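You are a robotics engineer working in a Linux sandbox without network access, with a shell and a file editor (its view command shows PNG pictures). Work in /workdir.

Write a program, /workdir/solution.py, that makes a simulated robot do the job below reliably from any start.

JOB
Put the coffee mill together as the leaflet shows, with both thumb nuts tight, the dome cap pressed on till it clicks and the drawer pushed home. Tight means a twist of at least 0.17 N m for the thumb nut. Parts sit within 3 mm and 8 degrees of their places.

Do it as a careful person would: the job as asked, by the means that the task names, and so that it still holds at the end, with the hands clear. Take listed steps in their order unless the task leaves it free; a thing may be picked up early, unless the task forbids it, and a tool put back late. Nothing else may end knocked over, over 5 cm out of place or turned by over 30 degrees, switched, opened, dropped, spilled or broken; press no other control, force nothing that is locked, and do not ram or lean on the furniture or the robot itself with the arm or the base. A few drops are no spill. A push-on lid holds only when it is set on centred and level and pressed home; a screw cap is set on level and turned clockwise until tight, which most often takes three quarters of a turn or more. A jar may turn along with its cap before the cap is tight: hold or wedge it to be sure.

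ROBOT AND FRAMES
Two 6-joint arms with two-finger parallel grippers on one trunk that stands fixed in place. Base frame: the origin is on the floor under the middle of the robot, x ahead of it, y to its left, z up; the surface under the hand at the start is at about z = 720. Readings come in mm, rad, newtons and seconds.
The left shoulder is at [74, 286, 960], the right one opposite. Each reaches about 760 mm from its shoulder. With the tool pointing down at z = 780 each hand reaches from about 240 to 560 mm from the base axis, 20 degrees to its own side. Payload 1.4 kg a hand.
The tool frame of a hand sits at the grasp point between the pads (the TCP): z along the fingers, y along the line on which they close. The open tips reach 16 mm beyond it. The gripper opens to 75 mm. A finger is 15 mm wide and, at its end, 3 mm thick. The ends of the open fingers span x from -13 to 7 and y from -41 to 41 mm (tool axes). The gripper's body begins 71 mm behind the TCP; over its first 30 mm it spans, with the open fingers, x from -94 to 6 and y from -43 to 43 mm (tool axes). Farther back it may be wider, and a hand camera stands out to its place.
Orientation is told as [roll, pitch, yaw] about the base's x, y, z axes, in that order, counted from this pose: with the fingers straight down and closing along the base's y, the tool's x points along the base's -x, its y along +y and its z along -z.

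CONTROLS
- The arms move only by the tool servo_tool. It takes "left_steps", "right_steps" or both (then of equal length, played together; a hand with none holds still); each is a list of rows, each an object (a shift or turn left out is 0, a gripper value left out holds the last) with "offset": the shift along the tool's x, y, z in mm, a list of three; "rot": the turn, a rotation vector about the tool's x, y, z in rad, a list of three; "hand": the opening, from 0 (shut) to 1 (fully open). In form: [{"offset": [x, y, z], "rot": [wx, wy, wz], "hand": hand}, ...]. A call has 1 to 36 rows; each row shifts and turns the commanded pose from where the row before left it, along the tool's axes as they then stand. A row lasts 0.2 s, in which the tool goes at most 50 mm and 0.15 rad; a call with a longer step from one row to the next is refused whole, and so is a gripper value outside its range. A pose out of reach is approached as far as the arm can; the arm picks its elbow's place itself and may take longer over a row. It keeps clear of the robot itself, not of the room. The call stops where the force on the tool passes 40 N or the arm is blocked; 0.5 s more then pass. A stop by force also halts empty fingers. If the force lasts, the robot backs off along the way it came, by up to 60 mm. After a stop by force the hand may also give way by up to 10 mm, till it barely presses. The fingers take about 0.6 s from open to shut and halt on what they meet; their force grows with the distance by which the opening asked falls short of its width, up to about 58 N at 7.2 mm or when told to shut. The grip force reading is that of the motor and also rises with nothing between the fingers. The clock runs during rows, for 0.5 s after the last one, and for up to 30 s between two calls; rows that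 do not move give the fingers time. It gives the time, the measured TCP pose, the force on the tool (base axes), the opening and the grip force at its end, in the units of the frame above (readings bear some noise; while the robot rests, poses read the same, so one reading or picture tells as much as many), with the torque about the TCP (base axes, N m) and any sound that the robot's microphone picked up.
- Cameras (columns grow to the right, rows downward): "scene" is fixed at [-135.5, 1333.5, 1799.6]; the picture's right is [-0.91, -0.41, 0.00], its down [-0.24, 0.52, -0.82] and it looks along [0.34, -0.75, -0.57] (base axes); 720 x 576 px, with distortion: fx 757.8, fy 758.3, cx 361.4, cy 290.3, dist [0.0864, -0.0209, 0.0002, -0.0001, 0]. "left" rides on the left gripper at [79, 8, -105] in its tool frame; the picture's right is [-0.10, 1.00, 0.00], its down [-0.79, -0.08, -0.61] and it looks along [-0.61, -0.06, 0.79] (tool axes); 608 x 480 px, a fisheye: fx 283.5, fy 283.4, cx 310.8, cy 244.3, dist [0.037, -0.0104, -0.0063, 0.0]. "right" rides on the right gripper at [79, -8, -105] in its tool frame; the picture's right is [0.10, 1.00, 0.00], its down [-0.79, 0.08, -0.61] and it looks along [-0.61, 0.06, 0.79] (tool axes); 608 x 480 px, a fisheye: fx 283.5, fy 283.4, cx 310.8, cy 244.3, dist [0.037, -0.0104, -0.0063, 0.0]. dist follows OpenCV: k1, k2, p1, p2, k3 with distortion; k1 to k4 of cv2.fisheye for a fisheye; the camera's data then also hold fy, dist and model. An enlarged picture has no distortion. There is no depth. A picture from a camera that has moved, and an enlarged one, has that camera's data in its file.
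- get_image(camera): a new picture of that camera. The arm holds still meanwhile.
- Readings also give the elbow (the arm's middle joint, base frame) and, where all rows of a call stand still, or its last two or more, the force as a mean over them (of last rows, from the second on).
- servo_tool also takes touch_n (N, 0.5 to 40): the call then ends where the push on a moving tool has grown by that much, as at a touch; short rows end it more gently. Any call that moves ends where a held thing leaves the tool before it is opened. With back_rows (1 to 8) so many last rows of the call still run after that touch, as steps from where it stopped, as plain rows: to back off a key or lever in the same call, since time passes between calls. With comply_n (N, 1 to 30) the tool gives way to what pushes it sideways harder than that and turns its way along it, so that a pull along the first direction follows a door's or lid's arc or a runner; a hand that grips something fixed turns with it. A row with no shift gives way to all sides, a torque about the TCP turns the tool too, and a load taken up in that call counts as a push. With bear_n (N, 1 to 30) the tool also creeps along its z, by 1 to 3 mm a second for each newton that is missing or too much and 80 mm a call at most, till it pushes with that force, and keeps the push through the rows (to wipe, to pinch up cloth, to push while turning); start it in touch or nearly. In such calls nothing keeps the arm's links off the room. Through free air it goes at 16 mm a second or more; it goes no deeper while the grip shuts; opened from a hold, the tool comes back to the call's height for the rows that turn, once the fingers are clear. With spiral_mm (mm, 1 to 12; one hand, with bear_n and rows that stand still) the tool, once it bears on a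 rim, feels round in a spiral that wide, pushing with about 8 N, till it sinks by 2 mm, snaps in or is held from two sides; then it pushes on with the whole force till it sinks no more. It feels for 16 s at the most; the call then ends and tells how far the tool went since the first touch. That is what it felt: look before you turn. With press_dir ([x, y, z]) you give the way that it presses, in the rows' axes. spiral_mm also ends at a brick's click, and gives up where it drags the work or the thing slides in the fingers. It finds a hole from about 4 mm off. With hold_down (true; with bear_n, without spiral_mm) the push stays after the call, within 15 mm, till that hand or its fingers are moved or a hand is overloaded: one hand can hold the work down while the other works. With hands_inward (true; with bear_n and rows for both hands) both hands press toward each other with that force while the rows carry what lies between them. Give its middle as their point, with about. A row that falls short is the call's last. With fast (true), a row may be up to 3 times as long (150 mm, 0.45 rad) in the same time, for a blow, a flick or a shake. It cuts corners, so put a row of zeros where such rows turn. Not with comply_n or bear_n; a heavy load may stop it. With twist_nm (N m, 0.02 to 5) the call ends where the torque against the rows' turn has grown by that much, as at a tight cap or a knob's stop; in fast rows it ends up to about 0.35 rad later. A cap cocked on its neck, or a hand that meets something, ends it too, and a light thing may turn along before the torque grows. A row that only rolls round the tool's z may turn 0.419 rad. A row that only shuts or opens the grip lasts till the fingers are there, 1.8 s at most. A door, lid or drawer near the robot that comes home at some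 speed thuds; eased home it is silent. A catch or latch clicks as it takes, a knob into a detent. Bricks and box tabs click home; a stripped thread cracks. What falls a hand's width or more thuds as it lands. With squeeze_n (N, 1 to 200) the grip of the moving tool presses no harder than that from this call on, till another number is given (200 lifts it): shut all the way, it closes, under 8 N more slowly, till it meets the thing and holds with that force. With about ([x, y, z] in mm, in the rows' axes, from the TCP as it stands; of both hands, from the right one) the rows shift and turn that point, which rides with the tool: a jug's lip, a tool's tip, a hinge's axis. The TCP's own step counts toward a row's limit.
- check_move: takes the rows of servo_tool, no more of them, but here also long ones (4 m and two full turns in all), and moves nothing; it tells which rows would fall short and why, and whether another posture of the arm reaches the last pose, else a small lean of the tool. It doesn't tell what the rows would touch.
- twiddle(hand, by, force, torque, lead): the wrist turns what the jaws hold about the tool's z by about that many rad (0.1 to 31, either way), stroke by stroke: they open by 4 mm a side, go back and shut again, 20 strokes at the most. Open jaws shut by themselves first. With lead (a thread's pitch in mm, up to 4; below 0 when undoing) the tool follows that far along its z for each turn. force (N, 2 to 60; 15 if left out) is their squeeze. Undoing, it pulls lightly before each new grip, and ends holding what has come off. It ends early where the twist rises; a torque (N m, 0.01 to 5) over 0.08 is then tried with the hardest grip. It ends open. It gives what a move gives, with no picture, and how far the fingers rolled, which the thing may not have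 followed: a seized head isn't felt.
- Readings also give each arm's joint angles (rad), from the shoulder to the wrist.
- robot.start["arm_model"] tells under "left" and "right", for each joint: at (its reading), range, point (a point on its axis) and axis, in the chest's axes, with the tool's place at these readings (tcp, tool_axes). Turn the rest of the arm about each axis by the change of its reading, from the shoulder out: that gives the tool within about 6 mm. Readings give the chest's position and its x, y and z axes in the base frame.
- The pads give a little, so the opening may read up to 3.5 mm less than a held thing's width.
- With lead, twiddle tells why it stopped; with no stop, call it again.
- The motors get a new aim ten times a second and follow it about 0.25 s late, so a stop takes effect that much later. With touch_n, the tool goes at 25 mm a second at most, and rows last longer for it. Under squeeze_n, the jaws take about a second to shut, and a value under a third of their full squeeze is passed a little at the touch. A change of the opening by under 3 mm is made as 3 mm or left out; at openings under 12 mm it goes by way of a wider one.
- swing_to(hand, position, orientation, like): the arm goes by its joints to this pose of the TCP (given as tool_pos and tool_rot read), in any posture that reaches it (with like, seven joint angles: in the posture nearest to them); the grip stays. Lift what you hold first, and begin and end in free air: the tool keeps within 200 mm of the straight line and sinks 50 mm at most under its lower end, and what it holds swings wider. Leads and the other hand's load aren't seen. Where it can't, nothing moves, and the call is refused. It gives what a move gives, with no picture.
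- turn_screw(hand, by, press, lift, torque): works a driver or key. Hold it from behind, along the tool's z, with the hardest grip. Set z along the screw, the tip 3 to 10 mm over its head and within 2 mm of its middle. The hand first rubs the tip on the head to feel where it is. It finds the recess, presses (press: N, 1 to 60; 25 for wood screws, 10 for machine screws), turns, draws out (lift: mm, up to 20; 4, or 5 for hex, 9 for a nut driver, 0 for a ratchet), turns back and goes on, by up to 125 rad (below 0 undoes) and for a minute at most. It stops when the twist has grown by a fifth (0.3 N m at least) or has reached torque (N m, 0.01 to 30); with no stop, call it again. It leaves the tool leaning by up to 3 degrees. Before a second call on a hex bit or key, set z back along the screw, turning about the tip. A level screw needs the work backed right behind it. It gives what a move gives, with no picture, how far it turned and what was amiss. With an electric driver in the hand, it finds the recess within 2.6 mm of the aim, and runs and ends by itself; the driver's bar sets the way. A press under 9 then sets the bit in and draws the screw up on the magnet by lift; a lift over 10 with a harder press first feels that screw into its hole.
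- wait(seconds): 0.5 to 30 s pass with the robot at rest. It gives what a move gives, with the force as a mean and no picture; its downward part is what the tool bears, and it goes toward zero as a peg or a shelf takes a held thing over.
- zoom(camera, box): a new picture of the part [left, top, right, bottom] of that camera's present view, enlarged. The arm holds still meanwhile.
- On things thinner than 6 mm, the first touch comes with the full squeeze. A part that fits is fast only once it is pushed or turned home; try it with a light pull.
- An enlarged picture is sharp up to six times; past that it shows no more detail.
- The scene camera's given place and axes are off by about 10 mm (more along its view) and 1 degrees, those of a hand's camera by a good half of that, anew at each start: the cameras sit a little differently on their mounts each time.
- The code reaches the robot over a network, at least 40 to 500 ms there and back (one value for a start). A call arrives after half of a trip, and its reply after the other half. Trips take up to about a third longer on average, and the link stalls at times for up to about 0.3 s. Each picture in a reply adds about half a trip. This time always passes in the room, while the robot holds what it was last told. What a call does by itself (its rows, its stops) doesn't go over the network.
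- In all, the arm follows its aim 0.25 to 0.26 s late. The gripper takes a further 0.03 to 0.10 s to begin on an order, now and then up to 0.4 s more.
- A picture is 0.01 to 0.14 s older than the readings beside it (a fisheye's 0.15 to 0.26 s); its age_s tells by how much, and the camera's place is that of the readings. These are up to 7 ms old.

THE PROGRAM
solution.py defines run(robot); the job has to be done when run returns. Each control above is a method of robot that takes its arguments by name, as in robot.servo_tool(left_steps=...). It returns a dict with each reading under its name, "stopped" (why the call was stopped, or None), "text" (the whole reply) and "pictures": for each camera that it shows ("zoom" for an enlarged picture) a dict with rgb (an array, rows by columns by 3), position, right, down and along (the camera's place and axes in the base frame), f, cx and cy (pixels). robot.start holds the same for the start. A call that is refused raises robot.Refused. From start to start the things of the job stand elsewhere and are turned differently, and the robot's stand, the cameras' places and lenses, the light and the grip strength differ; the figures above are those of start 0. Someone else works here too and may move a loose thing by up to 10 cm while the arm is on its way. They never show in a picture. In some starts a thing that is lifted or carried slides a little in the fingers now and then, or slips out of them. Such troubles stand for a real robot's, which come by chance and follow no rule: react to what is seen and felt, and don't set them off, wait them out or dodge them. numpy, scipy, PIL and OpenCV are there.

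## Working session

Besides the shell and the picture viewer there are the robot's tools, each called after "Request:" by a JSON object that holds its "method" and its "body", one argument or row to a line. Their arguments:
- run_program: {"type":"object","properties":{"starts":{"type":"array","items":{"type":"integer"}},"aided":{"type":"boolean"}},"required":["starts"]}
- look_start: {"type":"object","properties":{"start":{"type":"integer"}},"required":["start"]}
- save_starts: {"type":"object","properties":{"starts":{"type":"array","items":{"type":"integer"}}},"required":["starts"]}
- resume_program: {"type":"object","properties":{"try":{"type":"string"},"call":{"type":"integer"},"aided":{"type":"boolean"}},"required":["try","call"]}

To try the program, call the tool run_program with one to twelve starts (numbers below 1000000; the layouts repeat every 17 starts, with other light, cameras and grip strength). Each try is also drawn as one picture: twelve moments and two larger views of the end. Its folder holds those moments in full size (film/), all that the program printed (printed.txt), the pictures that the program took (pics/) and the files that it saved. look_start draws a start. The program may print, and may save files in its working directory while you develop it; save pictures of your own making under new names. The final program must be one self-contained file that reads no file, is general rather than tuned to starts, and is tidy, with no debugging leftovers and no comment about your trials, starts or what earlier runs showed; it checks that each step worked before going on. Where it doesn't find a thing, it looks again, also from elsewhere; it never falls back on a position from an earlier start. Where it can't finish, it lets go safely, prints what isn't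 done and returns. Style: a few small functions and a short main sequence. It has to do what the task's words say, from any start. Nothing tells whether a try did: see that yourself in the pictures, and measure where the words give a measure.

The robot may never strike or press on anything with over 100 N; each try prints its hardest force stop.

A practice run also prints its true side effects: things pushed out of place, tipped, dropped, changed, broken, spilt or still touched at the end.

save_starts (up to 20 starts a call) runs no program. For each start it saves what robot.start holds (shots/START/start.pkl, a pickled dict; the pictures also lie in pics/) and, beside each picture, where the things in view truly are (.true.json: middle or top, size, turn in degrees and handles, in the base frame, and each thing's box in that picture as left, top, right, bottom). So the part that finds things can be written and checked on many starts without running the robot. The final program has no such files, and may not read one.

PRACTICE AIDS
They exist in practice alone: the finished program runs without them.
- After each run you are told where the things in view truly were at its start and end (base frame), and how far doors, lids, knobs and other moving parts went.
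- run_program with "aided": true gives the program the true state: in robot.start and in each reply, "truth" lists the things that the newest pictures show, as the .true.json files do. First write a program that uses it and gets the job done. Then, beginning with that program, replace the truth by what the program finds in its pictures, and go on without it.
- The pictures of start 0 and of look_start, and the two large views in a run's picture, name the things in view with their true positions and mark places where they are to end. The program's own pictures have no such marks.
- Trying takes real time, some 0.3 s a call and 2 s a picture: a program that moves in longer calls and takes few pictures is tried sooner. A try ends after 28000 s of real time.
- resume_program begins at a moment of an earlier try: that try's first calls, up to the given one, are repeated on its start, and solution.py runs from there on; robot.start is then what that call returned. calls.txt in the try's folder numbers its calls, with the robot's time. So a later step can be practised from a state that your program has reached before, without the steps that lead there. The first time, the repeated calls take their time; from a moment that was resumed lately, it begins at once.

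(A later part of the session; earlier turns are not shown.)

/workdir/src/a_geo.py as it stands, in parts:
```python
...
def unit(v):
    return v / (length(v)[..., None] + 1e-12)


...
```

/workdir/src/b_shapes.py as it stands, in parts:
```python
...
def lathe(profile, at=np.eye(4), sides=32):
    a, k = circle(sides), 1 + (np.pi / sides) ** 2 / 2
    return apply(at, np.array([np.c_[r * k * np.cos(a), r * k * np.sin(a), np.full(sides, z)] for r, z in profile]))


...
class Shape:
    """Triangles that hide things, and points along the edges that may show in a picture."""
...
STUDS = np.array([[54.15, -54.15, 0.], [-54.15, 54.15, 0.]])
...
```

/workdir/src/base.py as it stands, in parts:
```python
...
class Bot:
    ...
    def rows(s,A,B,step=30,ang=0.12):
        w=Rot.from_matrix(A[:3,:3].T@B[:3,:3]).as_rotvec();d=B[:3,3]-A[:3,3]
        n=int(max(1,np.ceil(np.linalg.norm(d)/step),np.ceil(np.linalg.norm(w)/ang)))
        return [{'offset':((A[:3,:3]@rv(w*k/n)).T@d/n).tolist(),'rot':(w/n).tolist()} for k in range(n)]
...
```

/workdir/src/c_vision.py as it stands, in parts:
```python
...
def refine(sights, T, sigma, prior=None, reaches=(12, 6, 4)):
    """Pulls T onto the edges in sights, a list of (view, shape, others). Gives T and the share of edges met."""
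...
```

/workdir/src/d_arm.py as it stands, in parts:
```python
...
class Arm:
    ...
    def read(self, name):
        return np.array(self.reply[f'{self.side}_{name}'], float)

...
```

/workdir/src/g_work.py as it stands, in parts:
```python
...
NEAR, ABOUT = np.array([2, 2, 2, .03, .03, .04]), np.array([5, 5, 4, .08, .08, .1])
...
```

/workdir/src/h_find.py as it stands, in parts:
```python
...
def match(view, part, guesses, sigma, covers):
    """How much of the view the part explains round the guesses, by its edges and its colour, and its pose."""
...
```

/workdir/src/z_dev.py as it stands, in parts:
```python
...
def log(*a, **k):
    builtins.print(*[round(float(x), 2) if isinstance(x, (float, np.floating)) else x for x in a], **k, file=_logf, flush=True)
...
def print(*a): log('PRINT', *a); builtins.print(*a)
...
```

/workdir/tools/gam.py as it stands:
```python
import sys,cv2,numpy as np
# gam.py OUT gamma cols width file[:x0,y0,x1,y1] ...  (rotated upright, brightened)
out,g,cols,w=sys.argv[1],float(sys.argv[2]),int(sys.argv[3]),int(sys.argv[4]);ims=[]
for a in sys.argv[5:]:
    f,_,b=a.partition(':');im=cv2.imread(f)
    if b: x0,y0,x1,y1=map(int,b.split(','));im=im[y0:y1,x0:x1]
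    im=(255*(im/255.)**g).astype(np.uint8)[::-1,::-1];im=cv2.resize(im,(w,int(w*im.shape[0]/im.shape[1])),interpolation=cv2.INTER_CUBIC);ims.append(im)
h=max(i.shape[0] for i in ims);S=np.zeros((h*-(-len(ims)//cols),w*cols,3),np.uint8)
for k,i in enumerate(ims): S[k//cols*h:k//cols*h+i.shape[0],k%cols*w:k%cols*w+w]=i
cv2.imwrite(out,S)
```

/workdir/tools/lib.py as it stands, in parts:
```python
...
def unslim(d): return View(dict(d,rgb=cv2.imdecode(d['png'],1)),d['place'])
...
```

```bash
cd /workdir && cat > /tmp/t2.py <<'E'
import glob,re,numpy as np
np.set_printoptions(precision=1,suppress=True)
for p in sorted(glob.glob('runs/03[47]_*/log.txt')):
    on=False; rows={0:[],1:[]}; last={}
    for l in open(p):
        if l.startswith('stroke'): on=True; arm=l.split()[1][0]
        if l.startswith(('CHECKPOINT','PLAN')): on=False
        m=re.match(r' d\d+ nut (\S+) at \[(.*?)\]',l)
        if on and m and float(m[1])>.7:
            v=np.array(m[2].split(),float); k=int(v[0]<0); rows[k].append(v-np.array([[54.15,-54.15,4],[-54.15,54.15,4]][k])); last[k]=arm
    print(p[5:16],*[f'{last[k]} xy {np.median(rows[k],0)[:2]} z0 {rows[k][0][2]:.1f} zend {np.median(np.array(rows[k])[-2:,2]):.1f} |' for k in (0,1) if rows[k]])
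E
python /tmp/t2.py; python tools/gam.py /tmp/a.png 0.8 3 520 runs/037_start57/d284_nut.jpg runs/037_start57/d283_mill.jpg runs/037_start57/d286_nut.jpg runs/037_start69/d210_nut.jpg runs/037_start69/d209_mill.jpg runs/037_start69/d212_nut.jpg
```

```text
034_start34 r xy [ 0.1 -2. ] z0 6.6 zend -0.3 | l xy [-2.5  0.8] z0 8.1 zend 1.9 |
034_start35 r xy [-0.1 -1.5] z0 6.2 zend -0.1 | l xy [-3.4  1.4] z0 8.6 zend 1.7 |
034_start38 r xy [-0.  -1.3] z0 6.5 zend 0.2 | l xy [-2.6  0.2] z0 8.6 zend 2.5 |
034_start39 r xy [-0.1 -0.9] z0 6.4 zend -0.1 | l xy [-3.5 -0.1] z0 8.3 zend 1.7 |
034_start42 r xy [ 0.1 -0.5] z0 5.6 zend -0.4 | l xy [-2.9  0.2] z0 7.7 zend 1.6 |
034_start43 r xy [-0.2 -2.1] z0 6.9 zend 0.0 | l xy [-2.4  0.6] z0 8.1 zend 2.0 |
034_start44 r xy [-0.4 -1.1] z0 8.0 zend 1.4 | l xy [-2.4  0.8] z0 8.1 zend 1.8 |
034_start45 r xy [-0.1 -0.5] z0 6.5 zend 0.4 | l xy [-1.9  0.6] z0 7.1 zend 0.7 |
034_start46 r xy [ 0.1 -1. ] z0 6.5 zend 0.1 | l xy [-3.  1.] z0 8.2 zend 1.9 |
034_start47 r xy [-0.1 -1.5] z0 6.5 zend 0.1 | l xy [-1.6  0.2] z0 7.6 zend 1.2 |
034_start49 r xy [ 0.1 -0.1] z0 5.8 zend -0.3 | l xy [-1.5 -0. ] z0 6.6 zend 0.8 |
034_start50 r xy [ 0.1 -0.1] z0 6.3 zend 0.4 | l xy [-2.   0.5] z0 7.4 zend 1.1 |
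037_start10 r xy [-0. -1.] z0 5.9 zend -0.5 | l xy [-2.5  0.5] z0 7.7 zend 1.4 |
037_start51 r xy [-0.3 -1.6] z0 6.4 zend 0.4 | l xy [-2.4  0.1] z0 8.7 zend 2.5 |
037_start52 r xy [-0. -1.] z0 7.3 zend 0.6 | l xy [-3.3  0.9] z0 8.4 zend 2.0 |
037_start53 r xy [-0.2 -1.9] z0 5.8 zend -0.2 | l xy [-2.5  0.6] z0 7.8 zend 2.0 |
037_start54 r xy [ 0.2 -0.4] z0 6.5 zend -0.4 | l xy [-2.6  0.9] z0 7.9 zend 1.2 |
037_start55 r xy [-0.4 -1.9] z0 6.5 zend 0.4 | l xy [-2.6  0.6] z0 8.0 zend 1.6 |
037_start57 r xy [-0.1 -1.2] z0 6.4 zend -0.3 | l xy [-2.4 -0.8] z0 9.2 zend 2.4 |
037_start58 r xy [-0.2 -1.2] z0 6.4 zend 0.2 | l xy [-2.1  1. ] z0 8.1 zend 2.1 |
037_start64 r xy [-0.2 -1.8] z0 7.3 zend 0.4 | l xy [-2.5  0.8] z0 7.4 zend 0.7 |
037_start66 r xy [-0.  -1.5] z0 6.3 zend -0.0 | l xy [-1.2  0.6] z0 6.2 zend 0.2 |
037_start69 r xy [-0.  -1.6] z0 4.6 zend -0.3 | l xy [-4.   0.5] z0 10.0 zend 1.7 |
037_start86 r xy [ 0.1 -0.2] z0 5.9 zend -0.9 | l xy [-1.5  1. ] z0 7.6 zend 1.6 |
```

View /tmp/a.png

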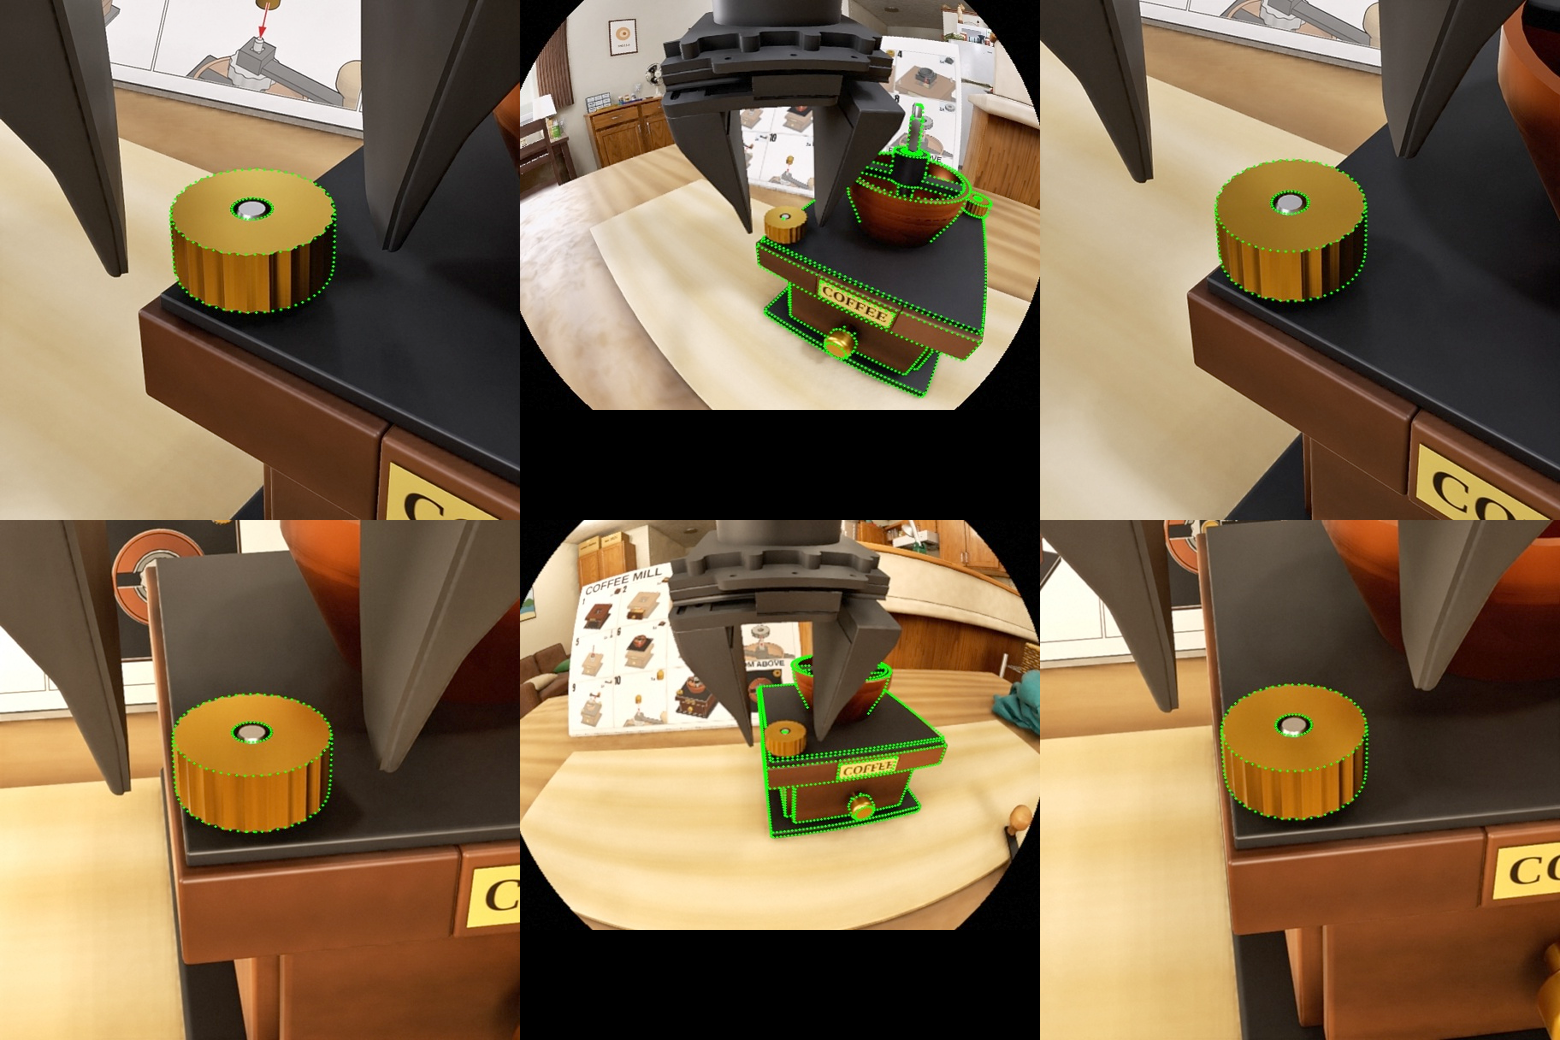

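```bash
cd /workdir && export OMP_NUM_THREADS=1 && cat > /tmp/t3.py <<'E'
exec(open('/workdir/tools/lib.py').read())
import re
obs=[]
for p in sorted(glob.glob('runs/03[47]_*/log.txt')):
    on=False; c={0:[],1:[]}
    for l in open(p):
        if l.startswith('stroke'): on=True
        if l.startswith(('CHECKPOINT','PLAN')): on=False
        m=re.match(r' d(\d+) nut (\S+) at \[(.*?)\]',l)
        if on and m and float(m[2])>.75:
            v=np.array(m[3].split(),float); c[int(v[0]<0)].append((int(m[1]),v))
    for k in c:
        for n,v in (c[k][1],c[k][-2]):
            d=pickle.load(open(os.path.dirname(p)+f'/o{n:03d}_nut.pkl','rb'))
            obs.append((k,unslim(d['view']),d['T'],[(Shape(g,50),P) for g,P in d['others']],v,n==c[k][1][0]))
def model(r,rm,z0=4,z1=14,rb=7): return Shape([lathe([(3.05,0),(rb,0),(rb,z0),(r,z0),(rm,z0+1.5),(rm,z1-1.5),(r,z1),(3.05,z1),(3.05,0)])],1)
for args in [(12.2,12.35),(12.4,12.5),(12.5,12.5),(12.5,12.6),(12.6,12.6),(12.5,12.5,3.8,14)]:
    S=model(*args); out={0:[],1:[]}
    for k,view,T,others,v,first in obs:
        T2,score=refine([(view,S,others)],T,ABOUT*2,None,(6,4,4))
        out[k].append([*(v+T2[:3,3]-T[:3,3]-[*STUDS[k][:2],4]),score,first])
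    print(args,*[f"| {np.median(np.array(out[k])[:,:2],0)} sd {np.std(np.array(out[k])[:,:2],0)} zend {np.median([o[2] for o in out[k] if not o[4]]):.1f} s {np.mean(np.array(out[k])[:,3]):.3f}" for k in (0,1)])
E
python /tmp/t3.py
```

```text
(12.2, 12.35) | [-0.15 -1.03] sd [0.23 0.81] zend -0.3 s 0.893 | [-2.52  0.55] sd [0.67 0.37] zend 1.5 s 0.829
(12.4, 12.5) | [-0.09 -0.15] sd [0.28 0.82] zend -0.3 s 0.890 | [-1.24  0.53] sd [0.69 0.23] zend 0.9 s 0.812
(12.5, 12.5) | [-0.09  0.12] sd [0.29 0.81] zend -0.3 s 0.881 | [-0.92  0.52] sd [0.69 0.22] zend 0.7 s 0.793
(12.5, 12.6) | [-0.04  0.1 ] sd [0.32 0.8 ] zend -0.3 s 0.874 | [-0.54  0.53] sd [0.71 0.22] zend 0.5 s 0.792
(12.6, 12.6) | [-0.01  0.39] sd [0.35 0.83] zend -0.3 s 0.865 | [-0.17  0.53] sd [0.66 0.25] zend 0.2 s 0.774
(12.5, 12.5, 3.8, 14) | [-0.06  1.24] sd [0.42 0.91] zend -0.2 s 0.847 | [-0.41  0.56] sd [0.63 0.23] zend 0.5 s 0.794
```

```bash
cd /workdir && export OMP_NUM_THREADS=1 && cat > /tmp/t4.py <<'E'
exec(open('/workdir/tools/lib.py').read())
import re,collections
res=collections.defaultdict(list)
for p in sorted(glob.glob('runs/03[47]_*/log.txt')):
    last=None
    for l in open(p):
        m=re.match(r' d(\d+) (\w+) (\S+) at',l)
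        if m and m[2]!='spindle' or m and last is None: last=m
        elif m and m[2]=='spindle' and last[2] in('burr','spindle'): last=m
        m=re.match(r'  (miss| entered) \[(.*?)\]',l)
        if m:
            v=np.array(m[2].split(),float)[:3]; d=pickle.load(open(os.path.dirname(p)+f'/o{int(last[1]):03d}_{last[2]}.pkl','rb'))
            ray=unit(d['T'][:3,3]-d['view']['place'][:3,3]); h=unit(ray*[1,1,0])
            res[last[2],m[1].strip()].append([v@h,v@np.cross(Z,h),v[2],np.degrees(np.arcsin(-ray[2]))])
for k,v in res.items(): print(k,len(v),'along,across,z,elev',np.median(v,0),'sd',np.std(v,0))
E
python /tmp/t4.py
```

```text
('drawer', 'miss') 24 along,across,z,elev [-52.53 -29.56  -3.2   49.19] sd [27.78 27.46  1.26  4.72]
('bush', 'entered') 24 along,across,z,elev [ 0.49  0.41  0.2  31.03] sd [0.45 0.28 0.3  4.61]
('bush', 'miss') 24 along,across,z,elev [-0.17  0.36  0.75 38.17] sd [0.57 0.28 0.36 4.17]
('burr', 'entered') 24 along,across,z,elev [ 0.91  0.29  0.15 33.07] sd [1.01 0.48 0.68 8.73]
('burr', 'miss') 24 along,across,z,elev [ 0.23  0.23 -0.3  40.17] sd [0.76 0.41 0.24 7.61]
('spindle', 'entered') 24 along,across,z,elev [ 0.63  0.39  0.55 36.82] sd [0.57 0.45 0.74 4.42]
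('spindle', 'miss') 24 along,across,z,elev [ 0.07  0.55  1.   42.5 ] sd [0.54 0.42 0.49 3.78]
('hopper', 'entered') 24 along,across,z,elev [ 0.38 -0.    0.85 35.03] sd [0.75 0.45 0.68 4.19]
('hopper', 'miss') 24 along,across,z,elev [ 0.09  0.11  0.6  40.87] sd [0.83 0.54 0.55 3.94]
('nut', 'entered') 48 along,across,z,elev [-1.01  0.19  7.1  25.1 ] sd [0.64 0.67 0.69 8.09]
('nut', 'miss') 48 along,across,z,elev [-1.48  0.13  7.45 32.27] sd [0.56 0.54 0.81 7.52]
('collar', 'entered') 23 along,across,z,elev [ 0.43  0.17  1.5  22.61] sd [1.13 0.72 0.67 5.1 ]
('collar', 'miss') 23 along,across,z,elev [-0.42  0.17  0.7  28.8 ] sd [0.87 0.33 0.64 4.96]
('crank', 'entered') 21 along,across,z,elev [ 0.58 -0.29  0.3  23.83] sd [1.24 1.09 1.57 6.04]
('crank', 'miss') 20 along,across,z,elev [ 0.38 -0.63  1.3  29.64] sd [1.38 0.72 1.08 5.48]
('cap', 'entered') 21 along,across,z,elev [ 1.26  0.09  2.9  23.09] sd [1.53 0.62 0.98 4.26]
('cap', 'miss') 20 along,across,z,elev [ 0.62  0.01  0.65 30.85] sd [1.16 0.71 0.86 3.71]
```

```bash
cd /workdir && grep -v -e creep -e '^|' runs/038_start38/log.txt | awk '/CHECKPOINT collar_held/{f=1} f' | sed -n '1,50p' | cut -c1-150; echo; grep -e EXP -e PRINT -e PLAN -e 'CHECKPOINT [0-9]' runs/038_start53/log.txt | cut -c1-130 | head -40
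```

```text
CHECKPOINT collar_held 438 pics 83 t 548.9 cpu 91.83
 d74 mill 0.81 [ 2.1 -0.9  1.2  0.   0.2 -0.1]
 d75 collar 0.83 at [-1.8  1.9 96.4] lean 1 yaw -29 moved [ 0.1 -0.1 -0.1 -0.1  0.2  0.1]
 d76 spindle 0.74 at [-0.5  0.3 -6.3] lean 0 yaw 10 moved [-0.2  0.2  0.8 -0.1 -0.1  9.5]
 d77 mill 0.80 [ 2.1 -1.2  1.2  0.1  0.2 -0.2]
   line up [-0.5  0.2 -2.1 -0.3  0.3  0.1]
   sink [-1.2 -1.2 25.4 -0.4  0.3  0. ] [1.  0.9 0.3]
   sink [ 0.9  1.1 23.7  0.2 -0.3 -0. ] [ 1.7  1.2 -0.7]
   sink [ 1.5  1.2 21.1  0.4 -0.7 -0. ] [2.8 1.5 0.9]
   sink [ 1.2  0.3 20.4  0.3 -0.5 -0. ] [-2.6 -2.3 -0.7]
   sink [ 1.6 -0.2 20.4  0.3 -0.5 -0. ] [-1.5 -1.1  1. ]
EXP collar direct 0 [ 1.6 -0.2 20.4]
   sink [ 0.2  0.3 22.  -0.  -0.2 -0. ] [3.4 2.7 0.4]
   sink [ 0.5 -1.  20.   0.  -0.1 -0. ] [0.  0.2 0.6]
   sink [ 1.   0.3 19.9  0.2 -0.4 -0. ] [1.8 1.6 2.4]
   sink [ 1.3  0.1 19.6  0.2 -0.4 -0. ] [0.3 0.4 2.3]
EXP collar r.3_4 0 round 0 t 21.2 [ 2.2 -0.6 -0.9  2.6] bias [-0.1  0.   2.1]
EXP collar peck 1 round 1 t 6.6 [ 0.3  0.4 -4.3] bias [-0.1  0.   2.1]
 d78 mill 0.74 [ 1.3 -1.1  1.2  0.5 -0.3 -0.5]
 d79 collar 0.84 at [-1.1  0.7 91.9] lean 5 yaw -30 moved [-0.8  0.   0.5 -0.3  4.9 -0.1]
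 d80 spindle 0.75 at [-0.7  0.4 -5.4] lean 1 yaw 6 moved [-0.1  0.1  0.9 -0.2 -0.4 -4.6]
 d81 mill 0.74 [ 0.7 -1.7  1.5  0.5  0.1 -0. ]
   line up [-0.4  0.8 -1.3  0.4 -0.4 -0.5]
 d82 mill 0.76 [ 0.9 -2.7  1.5  0.3  0.2  0.2]
   line up [-1.   1.1  0.6  0.1 -0.1 -0.2]
 d83 mill 0.76 [ 1.4 -3.7  1.5  0.4  0.3  0. ]
   line up [-0.8  1.3  0.6  0.2 -0.2 -0.1]
 d84 mill 0.75 [ 1.5 -4.   1.4  0.2  0.2  0. ]
   line up [ 0.  -0.2  0.4  0.   0.2  0.2]
   sink [ 0.3  0.1 32.9  0.1  0.2  0. ] [0.3 0.3 1.1]
   sink [ 0.7 -0.4 30.2  0.1  0.   0. ] [ 0.  -0.2 -0.1]
   sink [-0.6  0.  24.5  0.   0.3  0. ] [-1.3 -0.3 -0.7]
   sink [ 1.4  1.2 20.5  0.3 -0.1  0. ] [0.7 1.6 0.8]
   sink [ 3.5  0.1 20.2  0.4 -0.6 -0. ] [-3.1 -1.   0.4]
   sink [ 3.2  1.4 20.2  0.4 -0.9 -0. ] [1.1 0.8 2.3]
EXP collar direct 0 [ 3.2  1.4 20.2]
   sink [ 1.3  0.2 20.2  0.1 -0.6 -0. ] [-1.5  0.2  0. ]
   sink [ 1.6 -0.  20.1  0.1 -0.6 -0. ] [-0.8  0.   0.9]
   sink [ 2.4  0.3 19.8  0.2 -0.8 -0. ] [-0.6  0.5  0.9]
EXP collar r2_4 0 round 0 t 20.6 [-0.1 -0.5 -0.5 -0.5] bias [ 0.6 -1.2 -0.3]
   sink [ 1.5  0.2 20.  -0.  -0.4  0. ] [-1.6 -1.8 -0.9]
   sink [ 2.1  0.6 20.3  0.1 -0.6  0. ] [0.  0.2 0.9]
EXP collar r1_4 0 round 1 t 19.5 [-0.1  0.3  0.3  0.2] bias [ 0.6 -1.2 -0.3]
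   sink [ 1.9  0.  20.   0.3 -0.9 -0. ] [-0.7  0.2 -0.5]
   sink [ 2.   0.1 19.8  0.3 -0.9 -0. ] [-1.4 -0.4 -0.2]
   sink [ 3.3  0.2 20.2  0.5 -1.2 -0. ] [ 0.1 -0.2  1.9]
EXP collar drag 0 round 2 t 20.9 [-0.2 -0.2 -0.   0.  -0.4] bias [ 0.6 -1.2 -0.3]
 d85 mill 0.75 [ 0.6 -3.1  1.7  0.3  0.2 -0.2]
 d86 collar 0.80 at [-0.5 -1.5 88.9] lean 1 yaw -30 moved [ 0.2  0.  -0.   0.1  0.2  0.3]
 d87 spindle 0.82 at [-0.7  0.8 -5.5] lean 1 yaw 8 moved [-0.1  0.4 -0.1  0.2 -0.6  2.5]

PLAN bush left cost 4.21 G [-4.6 -1.2 18.6] tilt 29.99 w 16 place None
CHECKPOINT 1bush 255 pics 47 t 420.3 cpu 81.19
PLAN burr right cost 2.44 G [-1.5  5.5 36.3] tilt 35.99 w 42 place None
CHECKPOINT 2burr 302 pics 57 t 488.3 cpu 84.36
PLAN spindle right cost 0.95 G [-4.  -4.  50.8] tilt 35.99 w 9.8 place None
CHECKPOINT 3spindle 342 pics 67 t 541.9 cpu 87.29
PLAN hopper left cost 3.94 G [-4.   4.  57.8] tilt 35.99 w 22 place None
CHECKPOINT 4hopper 428 pics 82 t 649.1 cpu 90.86
PLAN cap right cost 3.21 G [-1.5 -5.5 16.8] tilt 35.99 w 16 place None
EXP cap direct 0 [ 1.2  0.1 10.7]
EXP cap peck 0 round 0 t 5.9 [-2.6] bias [ 1.6 -0.2  6.1]
EXP cap r1_4 0 round 1 t 21.5 [ 0.4  0.  -0.3 -0.3] bias [ 1.6 -0.2  6.1]
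EXP cap r.3_4 0 round 2 t 19.7 [3.6 4.6 3.1 4.1] bias [ 1.6 -0.2  6.1]
EXP cap direct 0 [4.  0.6 6.6]
EXP cap r1_7 1 round 0 t 18.7 [-1.8 -2.2 -1.8 -3.1] bias [0.5 1.5 1. ]
EXP cap direct 0 [2.6 1.5 5.8]
EXP cap r2_4 0 round 0 t 22.4 [-0.1 -0.1 -0.5 -0.3] bias [1.6 0.8 2.3]
EXP cap drag 1 round 1 t 19.1 [-0.6 -0.2 -1.7 -1.9 -0.8] bias [1.6 0.8 2.3]
EXP cap direct 0 [3.2 1.2 6.3]
EXP cap r2_4 1 round 0 t 18.9 [-1.1 -1.4 -1.4 -1.4] bias [-0.6  1.3 -0.7]
EXP cap direct 0 [1.2 0.5 5.8]
EXP cap peck 1 round 0 t 21.7 [ 0.4  0.   0.  -0.5 -0.5 -0.9 -0.8 -0.9 -0.3] bias [ 0.5 -0.1 -0.7]
EXP noline
EXP noline
EXP noline
EXP noline
EXP noline
EXP noline
EXP noline
EXP noline
EXP noline
EXP noline
EXP noline
EXP noline
EXP noline
EXP noline
EXP noline
EXP noline
EXP noline
EXP noline
```

```bash
cd /workdir && grep -v -e '^|' runs/037_start103/log.txt | grep -B26 -A8 'PRINT Trying again: the hand met' | cut -c1-210; python - <<'E'
import pickle
d=pickle.load(open('shots/1/start.pkl','rb'))
for j in d['arm_model']['right']['joints'] if 'joints' in d['arm_model']['right'] else [d['arm_model']['right']]: print(str(j)[:200])
E
```

```text
   creep [-0.6 -0.3 -1.6]
 d171 mill 0.71 [13.5  5.   1.8  0.2 -0.4  0.4]
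 d172 nut 0.90 at [ 54.  -54.3   6.7] lean 1 yaw 15 moved [-0.   1.2 -0.5 -0.7  0.1  0.7]
   light gap 22.4 off [-26.9 -12.4 -21.8  -3.3   8.3   0.7] M 0.08 grip 27.1
     dq [-0.4 -0.5 -0.1  7.5  1.3 -0.1] q [  27.3   44.5   77.4 -173.1    7.     3.8] rd [27.4 44.6  0.  90.9 -6.7 83.1 -3.8] bias [ 0.8  1.9  5.2  0.1 -0.5  0.2] F [-3.8 -3.3  6.4]
   creep [15.1  7.9 19.4]
     PROBE off [-11.8  -4.5  -2.5  -0.9   3.4   0.7] gap 22.4 F [-4.5 -3.4  6.3] M [-0.08, 0.21, 0.01]
   astray [-2.3 -1.  -5.8 -0.5  1.2 -0.2]
   creep [-0.2 -0.5 -1.1]
 d174 mill 0.70 [14.4  4.9  1.1 -0.4 -0.3  0.5]
 d175 nut 0.94 at [ 54.1 -55.6   7.2] lean 1 yaw 17 moved [ 0.1 -1.3  0.6  0.7 -0.   2.4]
   creep [ 0.7 -1.   0.1]
 d176 mill 0.71 [15.3  5.   0.9  0.1 -0.3  0.4]
 d177 nut 0.91 at [ 54.1 -54.9   6.9] lean 1 yaw 10 moved [ 0.1  0.7 -0.3 -0.4  0.  -4.1]
   light gap 22.4 off [-29.9 -12.4 -23.5  -3.3   9.    0.7] M 0.11 grip 23.0
     dq [-0.3 -1.7  0.3  8.1  1.7 -0.3] q [  27.2   44.9   76.9 -172.2    7.3    3.7] rd [27.2 45.   0.  90.4 -5.9 82.6 -3.8] bias [ 1.1  0.7 -3.7 -0.2  0.1 -0.1] F [-6.4 -4.5 10.1]
   creep [18.   9.2 21.8]
     PROBE off [-11.9  -3.2  -1.8  -0.9   4.2   0.9] gap 22.4 F [-5.  -3.2 10.8] M [-0.16, 0.3, 0.08]
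   astray [-5.3 -5.4 -8.7 -1.7  1.7 -0.2]
   creep [-2.6 -1.   0.3]
 d179 mill 0.71 [17.1  6.5  1.1 -0.2 -0.4  0.8]
 d180 nut 0.88 at [ 54.3 -55.    6.5] lean 1 yaw 18 moved [ 0.1 -0.2 -0.2 -0.1  0.2  3.6]
   creep [ 0.3 -0.1  0.4]
 d181 mill 0.70 [20.5  7.2  2.   0.1 -0.3  0.7]
 d182 nut 0.92 at [ 54.3 -54.8   6.6] lean 1 yaw 15 moved [ 0.   0.2  0.1 -0.  -0.2  1.1]
   #842 right servo_tool F[ 1.7  0.  -1.3] M[0.04, -0.06, 0.02] gap 38.6 :: stopped in row 2 (right hand): the force on the tool passed its limit at 40 N (the readings are from after the stop); the commanded po
PRINT Trying again: the hand met something.
stroke right tilt 59.99 85.01 35.0
   creep [ 0.2 -0.5  0.2]
 d183 mill 0.68 [ 7.4  1.3 -0.9 -0.4 -0.6  0.6]
 d184 nut 0.91 at [ 54.3 -55.1   6.7] lean 1 yaw 13 moved [-0.  -0.3  0.1  0.6  0.2 -1.6]
   creep [-0.1  0.1  0.2]
 d185 mill 0.69 [ 5.4 -0.  -1.1 -1.3 -0.3  0.2]
 d186 nut 0.86 at [ 54.  -55.6   6.8] lean 1 yaw 15 moved [-0.2 -0.4  0.   0.7 -0.3  0.9]
   light gap 23.8 off [-2.5  1.1 -1.4  0.6  0.5  0.9] M 0.11 grip 39.1
{'at': [0.45885, 0.13265, 0.0, 1.66103, 1.33465, 1.56172, 0.46077], 'range': [[-2.58309, 3.01942], [-1.53589, 2.05949], [0.0, 0.0], [0.03491, 3.05433], [-1.53589, 1.53589], [0.03491, 3.10669], [-2.059
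```

```bash
cd /workdir; wc -l src/*.py; cat src/a_geo.py; cat tools/mk.sh
```

```text
   133 src/a_geo.py
    96 src/b_shapes.py
    55 src/base.py
   151 src/c_vision.py
   217 src/d_arm.py
   116 src/e_plan.py
   250 src/f_parts.py
   118 src/g_work.py
   160 src/h_find.py
   213 src/i_hand.py
   300 src/j_steps.py
   149 src/k_job.py
   140 src/v0.py
    91 src/z_dev.py
  2189 total
"""Puts the coffee mill together. Lengths are in mm and angles in rad.

Poses are given in the bench frame: its origin is the middle of the case's top, x points away
from the drawer's opening and z up.
"""
import contextlib
import copy
from collections import namedtuple

import cv2
import numpy as np
from scipy.optimize import least_squares
from scipy.spatial.transform import Rotation

inv = np.linalg.inv
X, Y, Z = np.eye(3)
DOWN = np.diag([-1., 1., -1.])
RNG = np.random.default_rng(0)


class Trouble(Exception):
    """A step that did not work out."""


class Moved(Trouble):
    """A part that is not where it was thought to be."""

    def __init__(self, part):
        super().__init__(f'the {part.name} is not where it was')
        self.part = part


class Lost(Exception):
    """Something without which the job cannot go on."""


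# ---------------------------------------------------------------- geometry

def length(v):
    return np.linalg.norm(v, axis=-1)


def unit(v):
    return v / (length(v)[..., None] + 1e-12)


def turn(v):
    v = np.asarray(v, float)
    return Rotation.from_rotvec(v.reshape(-1, 3)).as_matrix().reshape(v.shape + (3,))


def pose(p=(0, 0, 0), R=np.eye(3)):
    T = np.zeros(np.broadcast_shapes(np.shape(p)[:-1], np.shape(R)[:-2]) + (4, 4))
    T[..., :3, :3], T[..., :3, 3], T[..., 3, 3] = R, p, 1
    return T


def spin(axis, angle):
    return pose(R=turn(np.multiply.outer(angle, axis)))


def lifted(T, height):
    return pose(np.multiply.outer(height, Z)) @ T


def turned(T, angle, centre):
    """T turned about the vertical through centre."""
    return pose(centre) @ spin(Z, angle) @ pose(-centre) @ T


def tool(p, yaw=0., tilt=0.):
    """A tool pose whose fingers lean from straight down toward the heading yaw."""
    return pose(p) @ spin(Z, yaw) @ spin(Y, -np.asarray(tilt)) @ pose(R=DOWN)


def apply(T, P):
    return P @ np.swapaxes(T[..., :3, :3], -1, -2) + (T[..., None, :3, 3] if np.ndim(P) > 1 else T[..., :3, 3])


def nudge(T, d):
    return pose(T[:3, 3] + d[:3], turn(d[3:]) @ T[:3, :3])


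def diff(T, T0):
    """The shift and rotation vector that nudge T0 to T."""
    return np.r_[T[:3, 3] - T0[:3, 3], Rotation.from_matrix(T[:3, :3] @ T0[:3, :3].T).as_rotvec()]


def lean(T):
    return np.arccos(np.clip(T[..., 2, 2], -1, 1))


def heading(T):
    return np.arctan2(T[..., 1, 0] - T[..., 0, 1], T[..., 0, 0] + T[..., 1, 1])


def levelled(T):
    return pose(T[:3, 3] * [1, 1, 0]) @ spin(Z, heading(T))


def circle(count):
    return np.arange(count) * 2 * np.pi / count


# ---------------------------------------------------------------- arm kinematics

SHOULDER, UPPER, FORE, WRIST = 20, 264, 252.3, 74
TCP = pose([-43.5, 0, -166.6], DOWN)
STOPS = np.array([[-2.5, 2.5], [-1.5, 2.03], [.1, 2.75], [-4.41, -1.39], [-1.5, 1.5], [-2.03, 2.03]])
LIMITS = np.array([[-2., 2.], [-1.5, 2.02], [.44, 2.55], [-4.4, -1.4], [-1.4, 1.4], [-2.02, 2.02]])


def forward(q):
    """The tool pose for joint angles q, from the arm's foot axis at shoulder height."""
    links = [(0 * Z, Z), (SHOULDER * X, Y), (UPPER * Z, Y), (FORE * Z, Y), (-WRIST * Z, X), (0 * Z, Z)]
    T = np.eye(4)
    for k, (link, axis) in enumerate(links):
        T = T @ pose(link) @ spin(axis, q[..., k])
    return T @ TCP


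def joints(T):
    """The inverse of forward. The elbow's angle is 0 where T is out of reach."""
    W = T @ inv(TCP)
    x, y, z = np.moveaxis(W[..., :3, 3], -1, 0)
    swivel = np.arctan2(y, x)
    M = spin(Z, -swivel) @ W
    pitch = np.arctan2(M[..., 0, 2], M[..., 2, 2])
    r, z = np.hypot(x, y) - SHOULDER + WRIST * np.sin(pitch), z + WRIST * np.cos(pitch)
    elbow = np.arccos(np.clip((r * r + z * z - UPPER ** 2 - FORE ** 2) / (2 * UPPER * FORE), -1, 1))
    shoulder = np.arctan2(r, z) - np.arctan2(FORE * np.sin(elbow), UPPER + FORE * np.cos(elbow))
    return np.stack([swivel, shoulder, elbow, pitch - shoulder - elbow,
                     np.arcsin(np.clip(-M[..., 1, 2], -1, 1)), np.arctan2(M[..., 1, 0], M[..., 1, 1])], -1)
#!/bin/bash
# dev build: all modules + dev hooks + given extra files
cd /workdir; cat src/[a-y]_*.py src/z_dev.py "$@" > solution.py; python -c "import ast;ast.parse(open('solution.py').read())"
```

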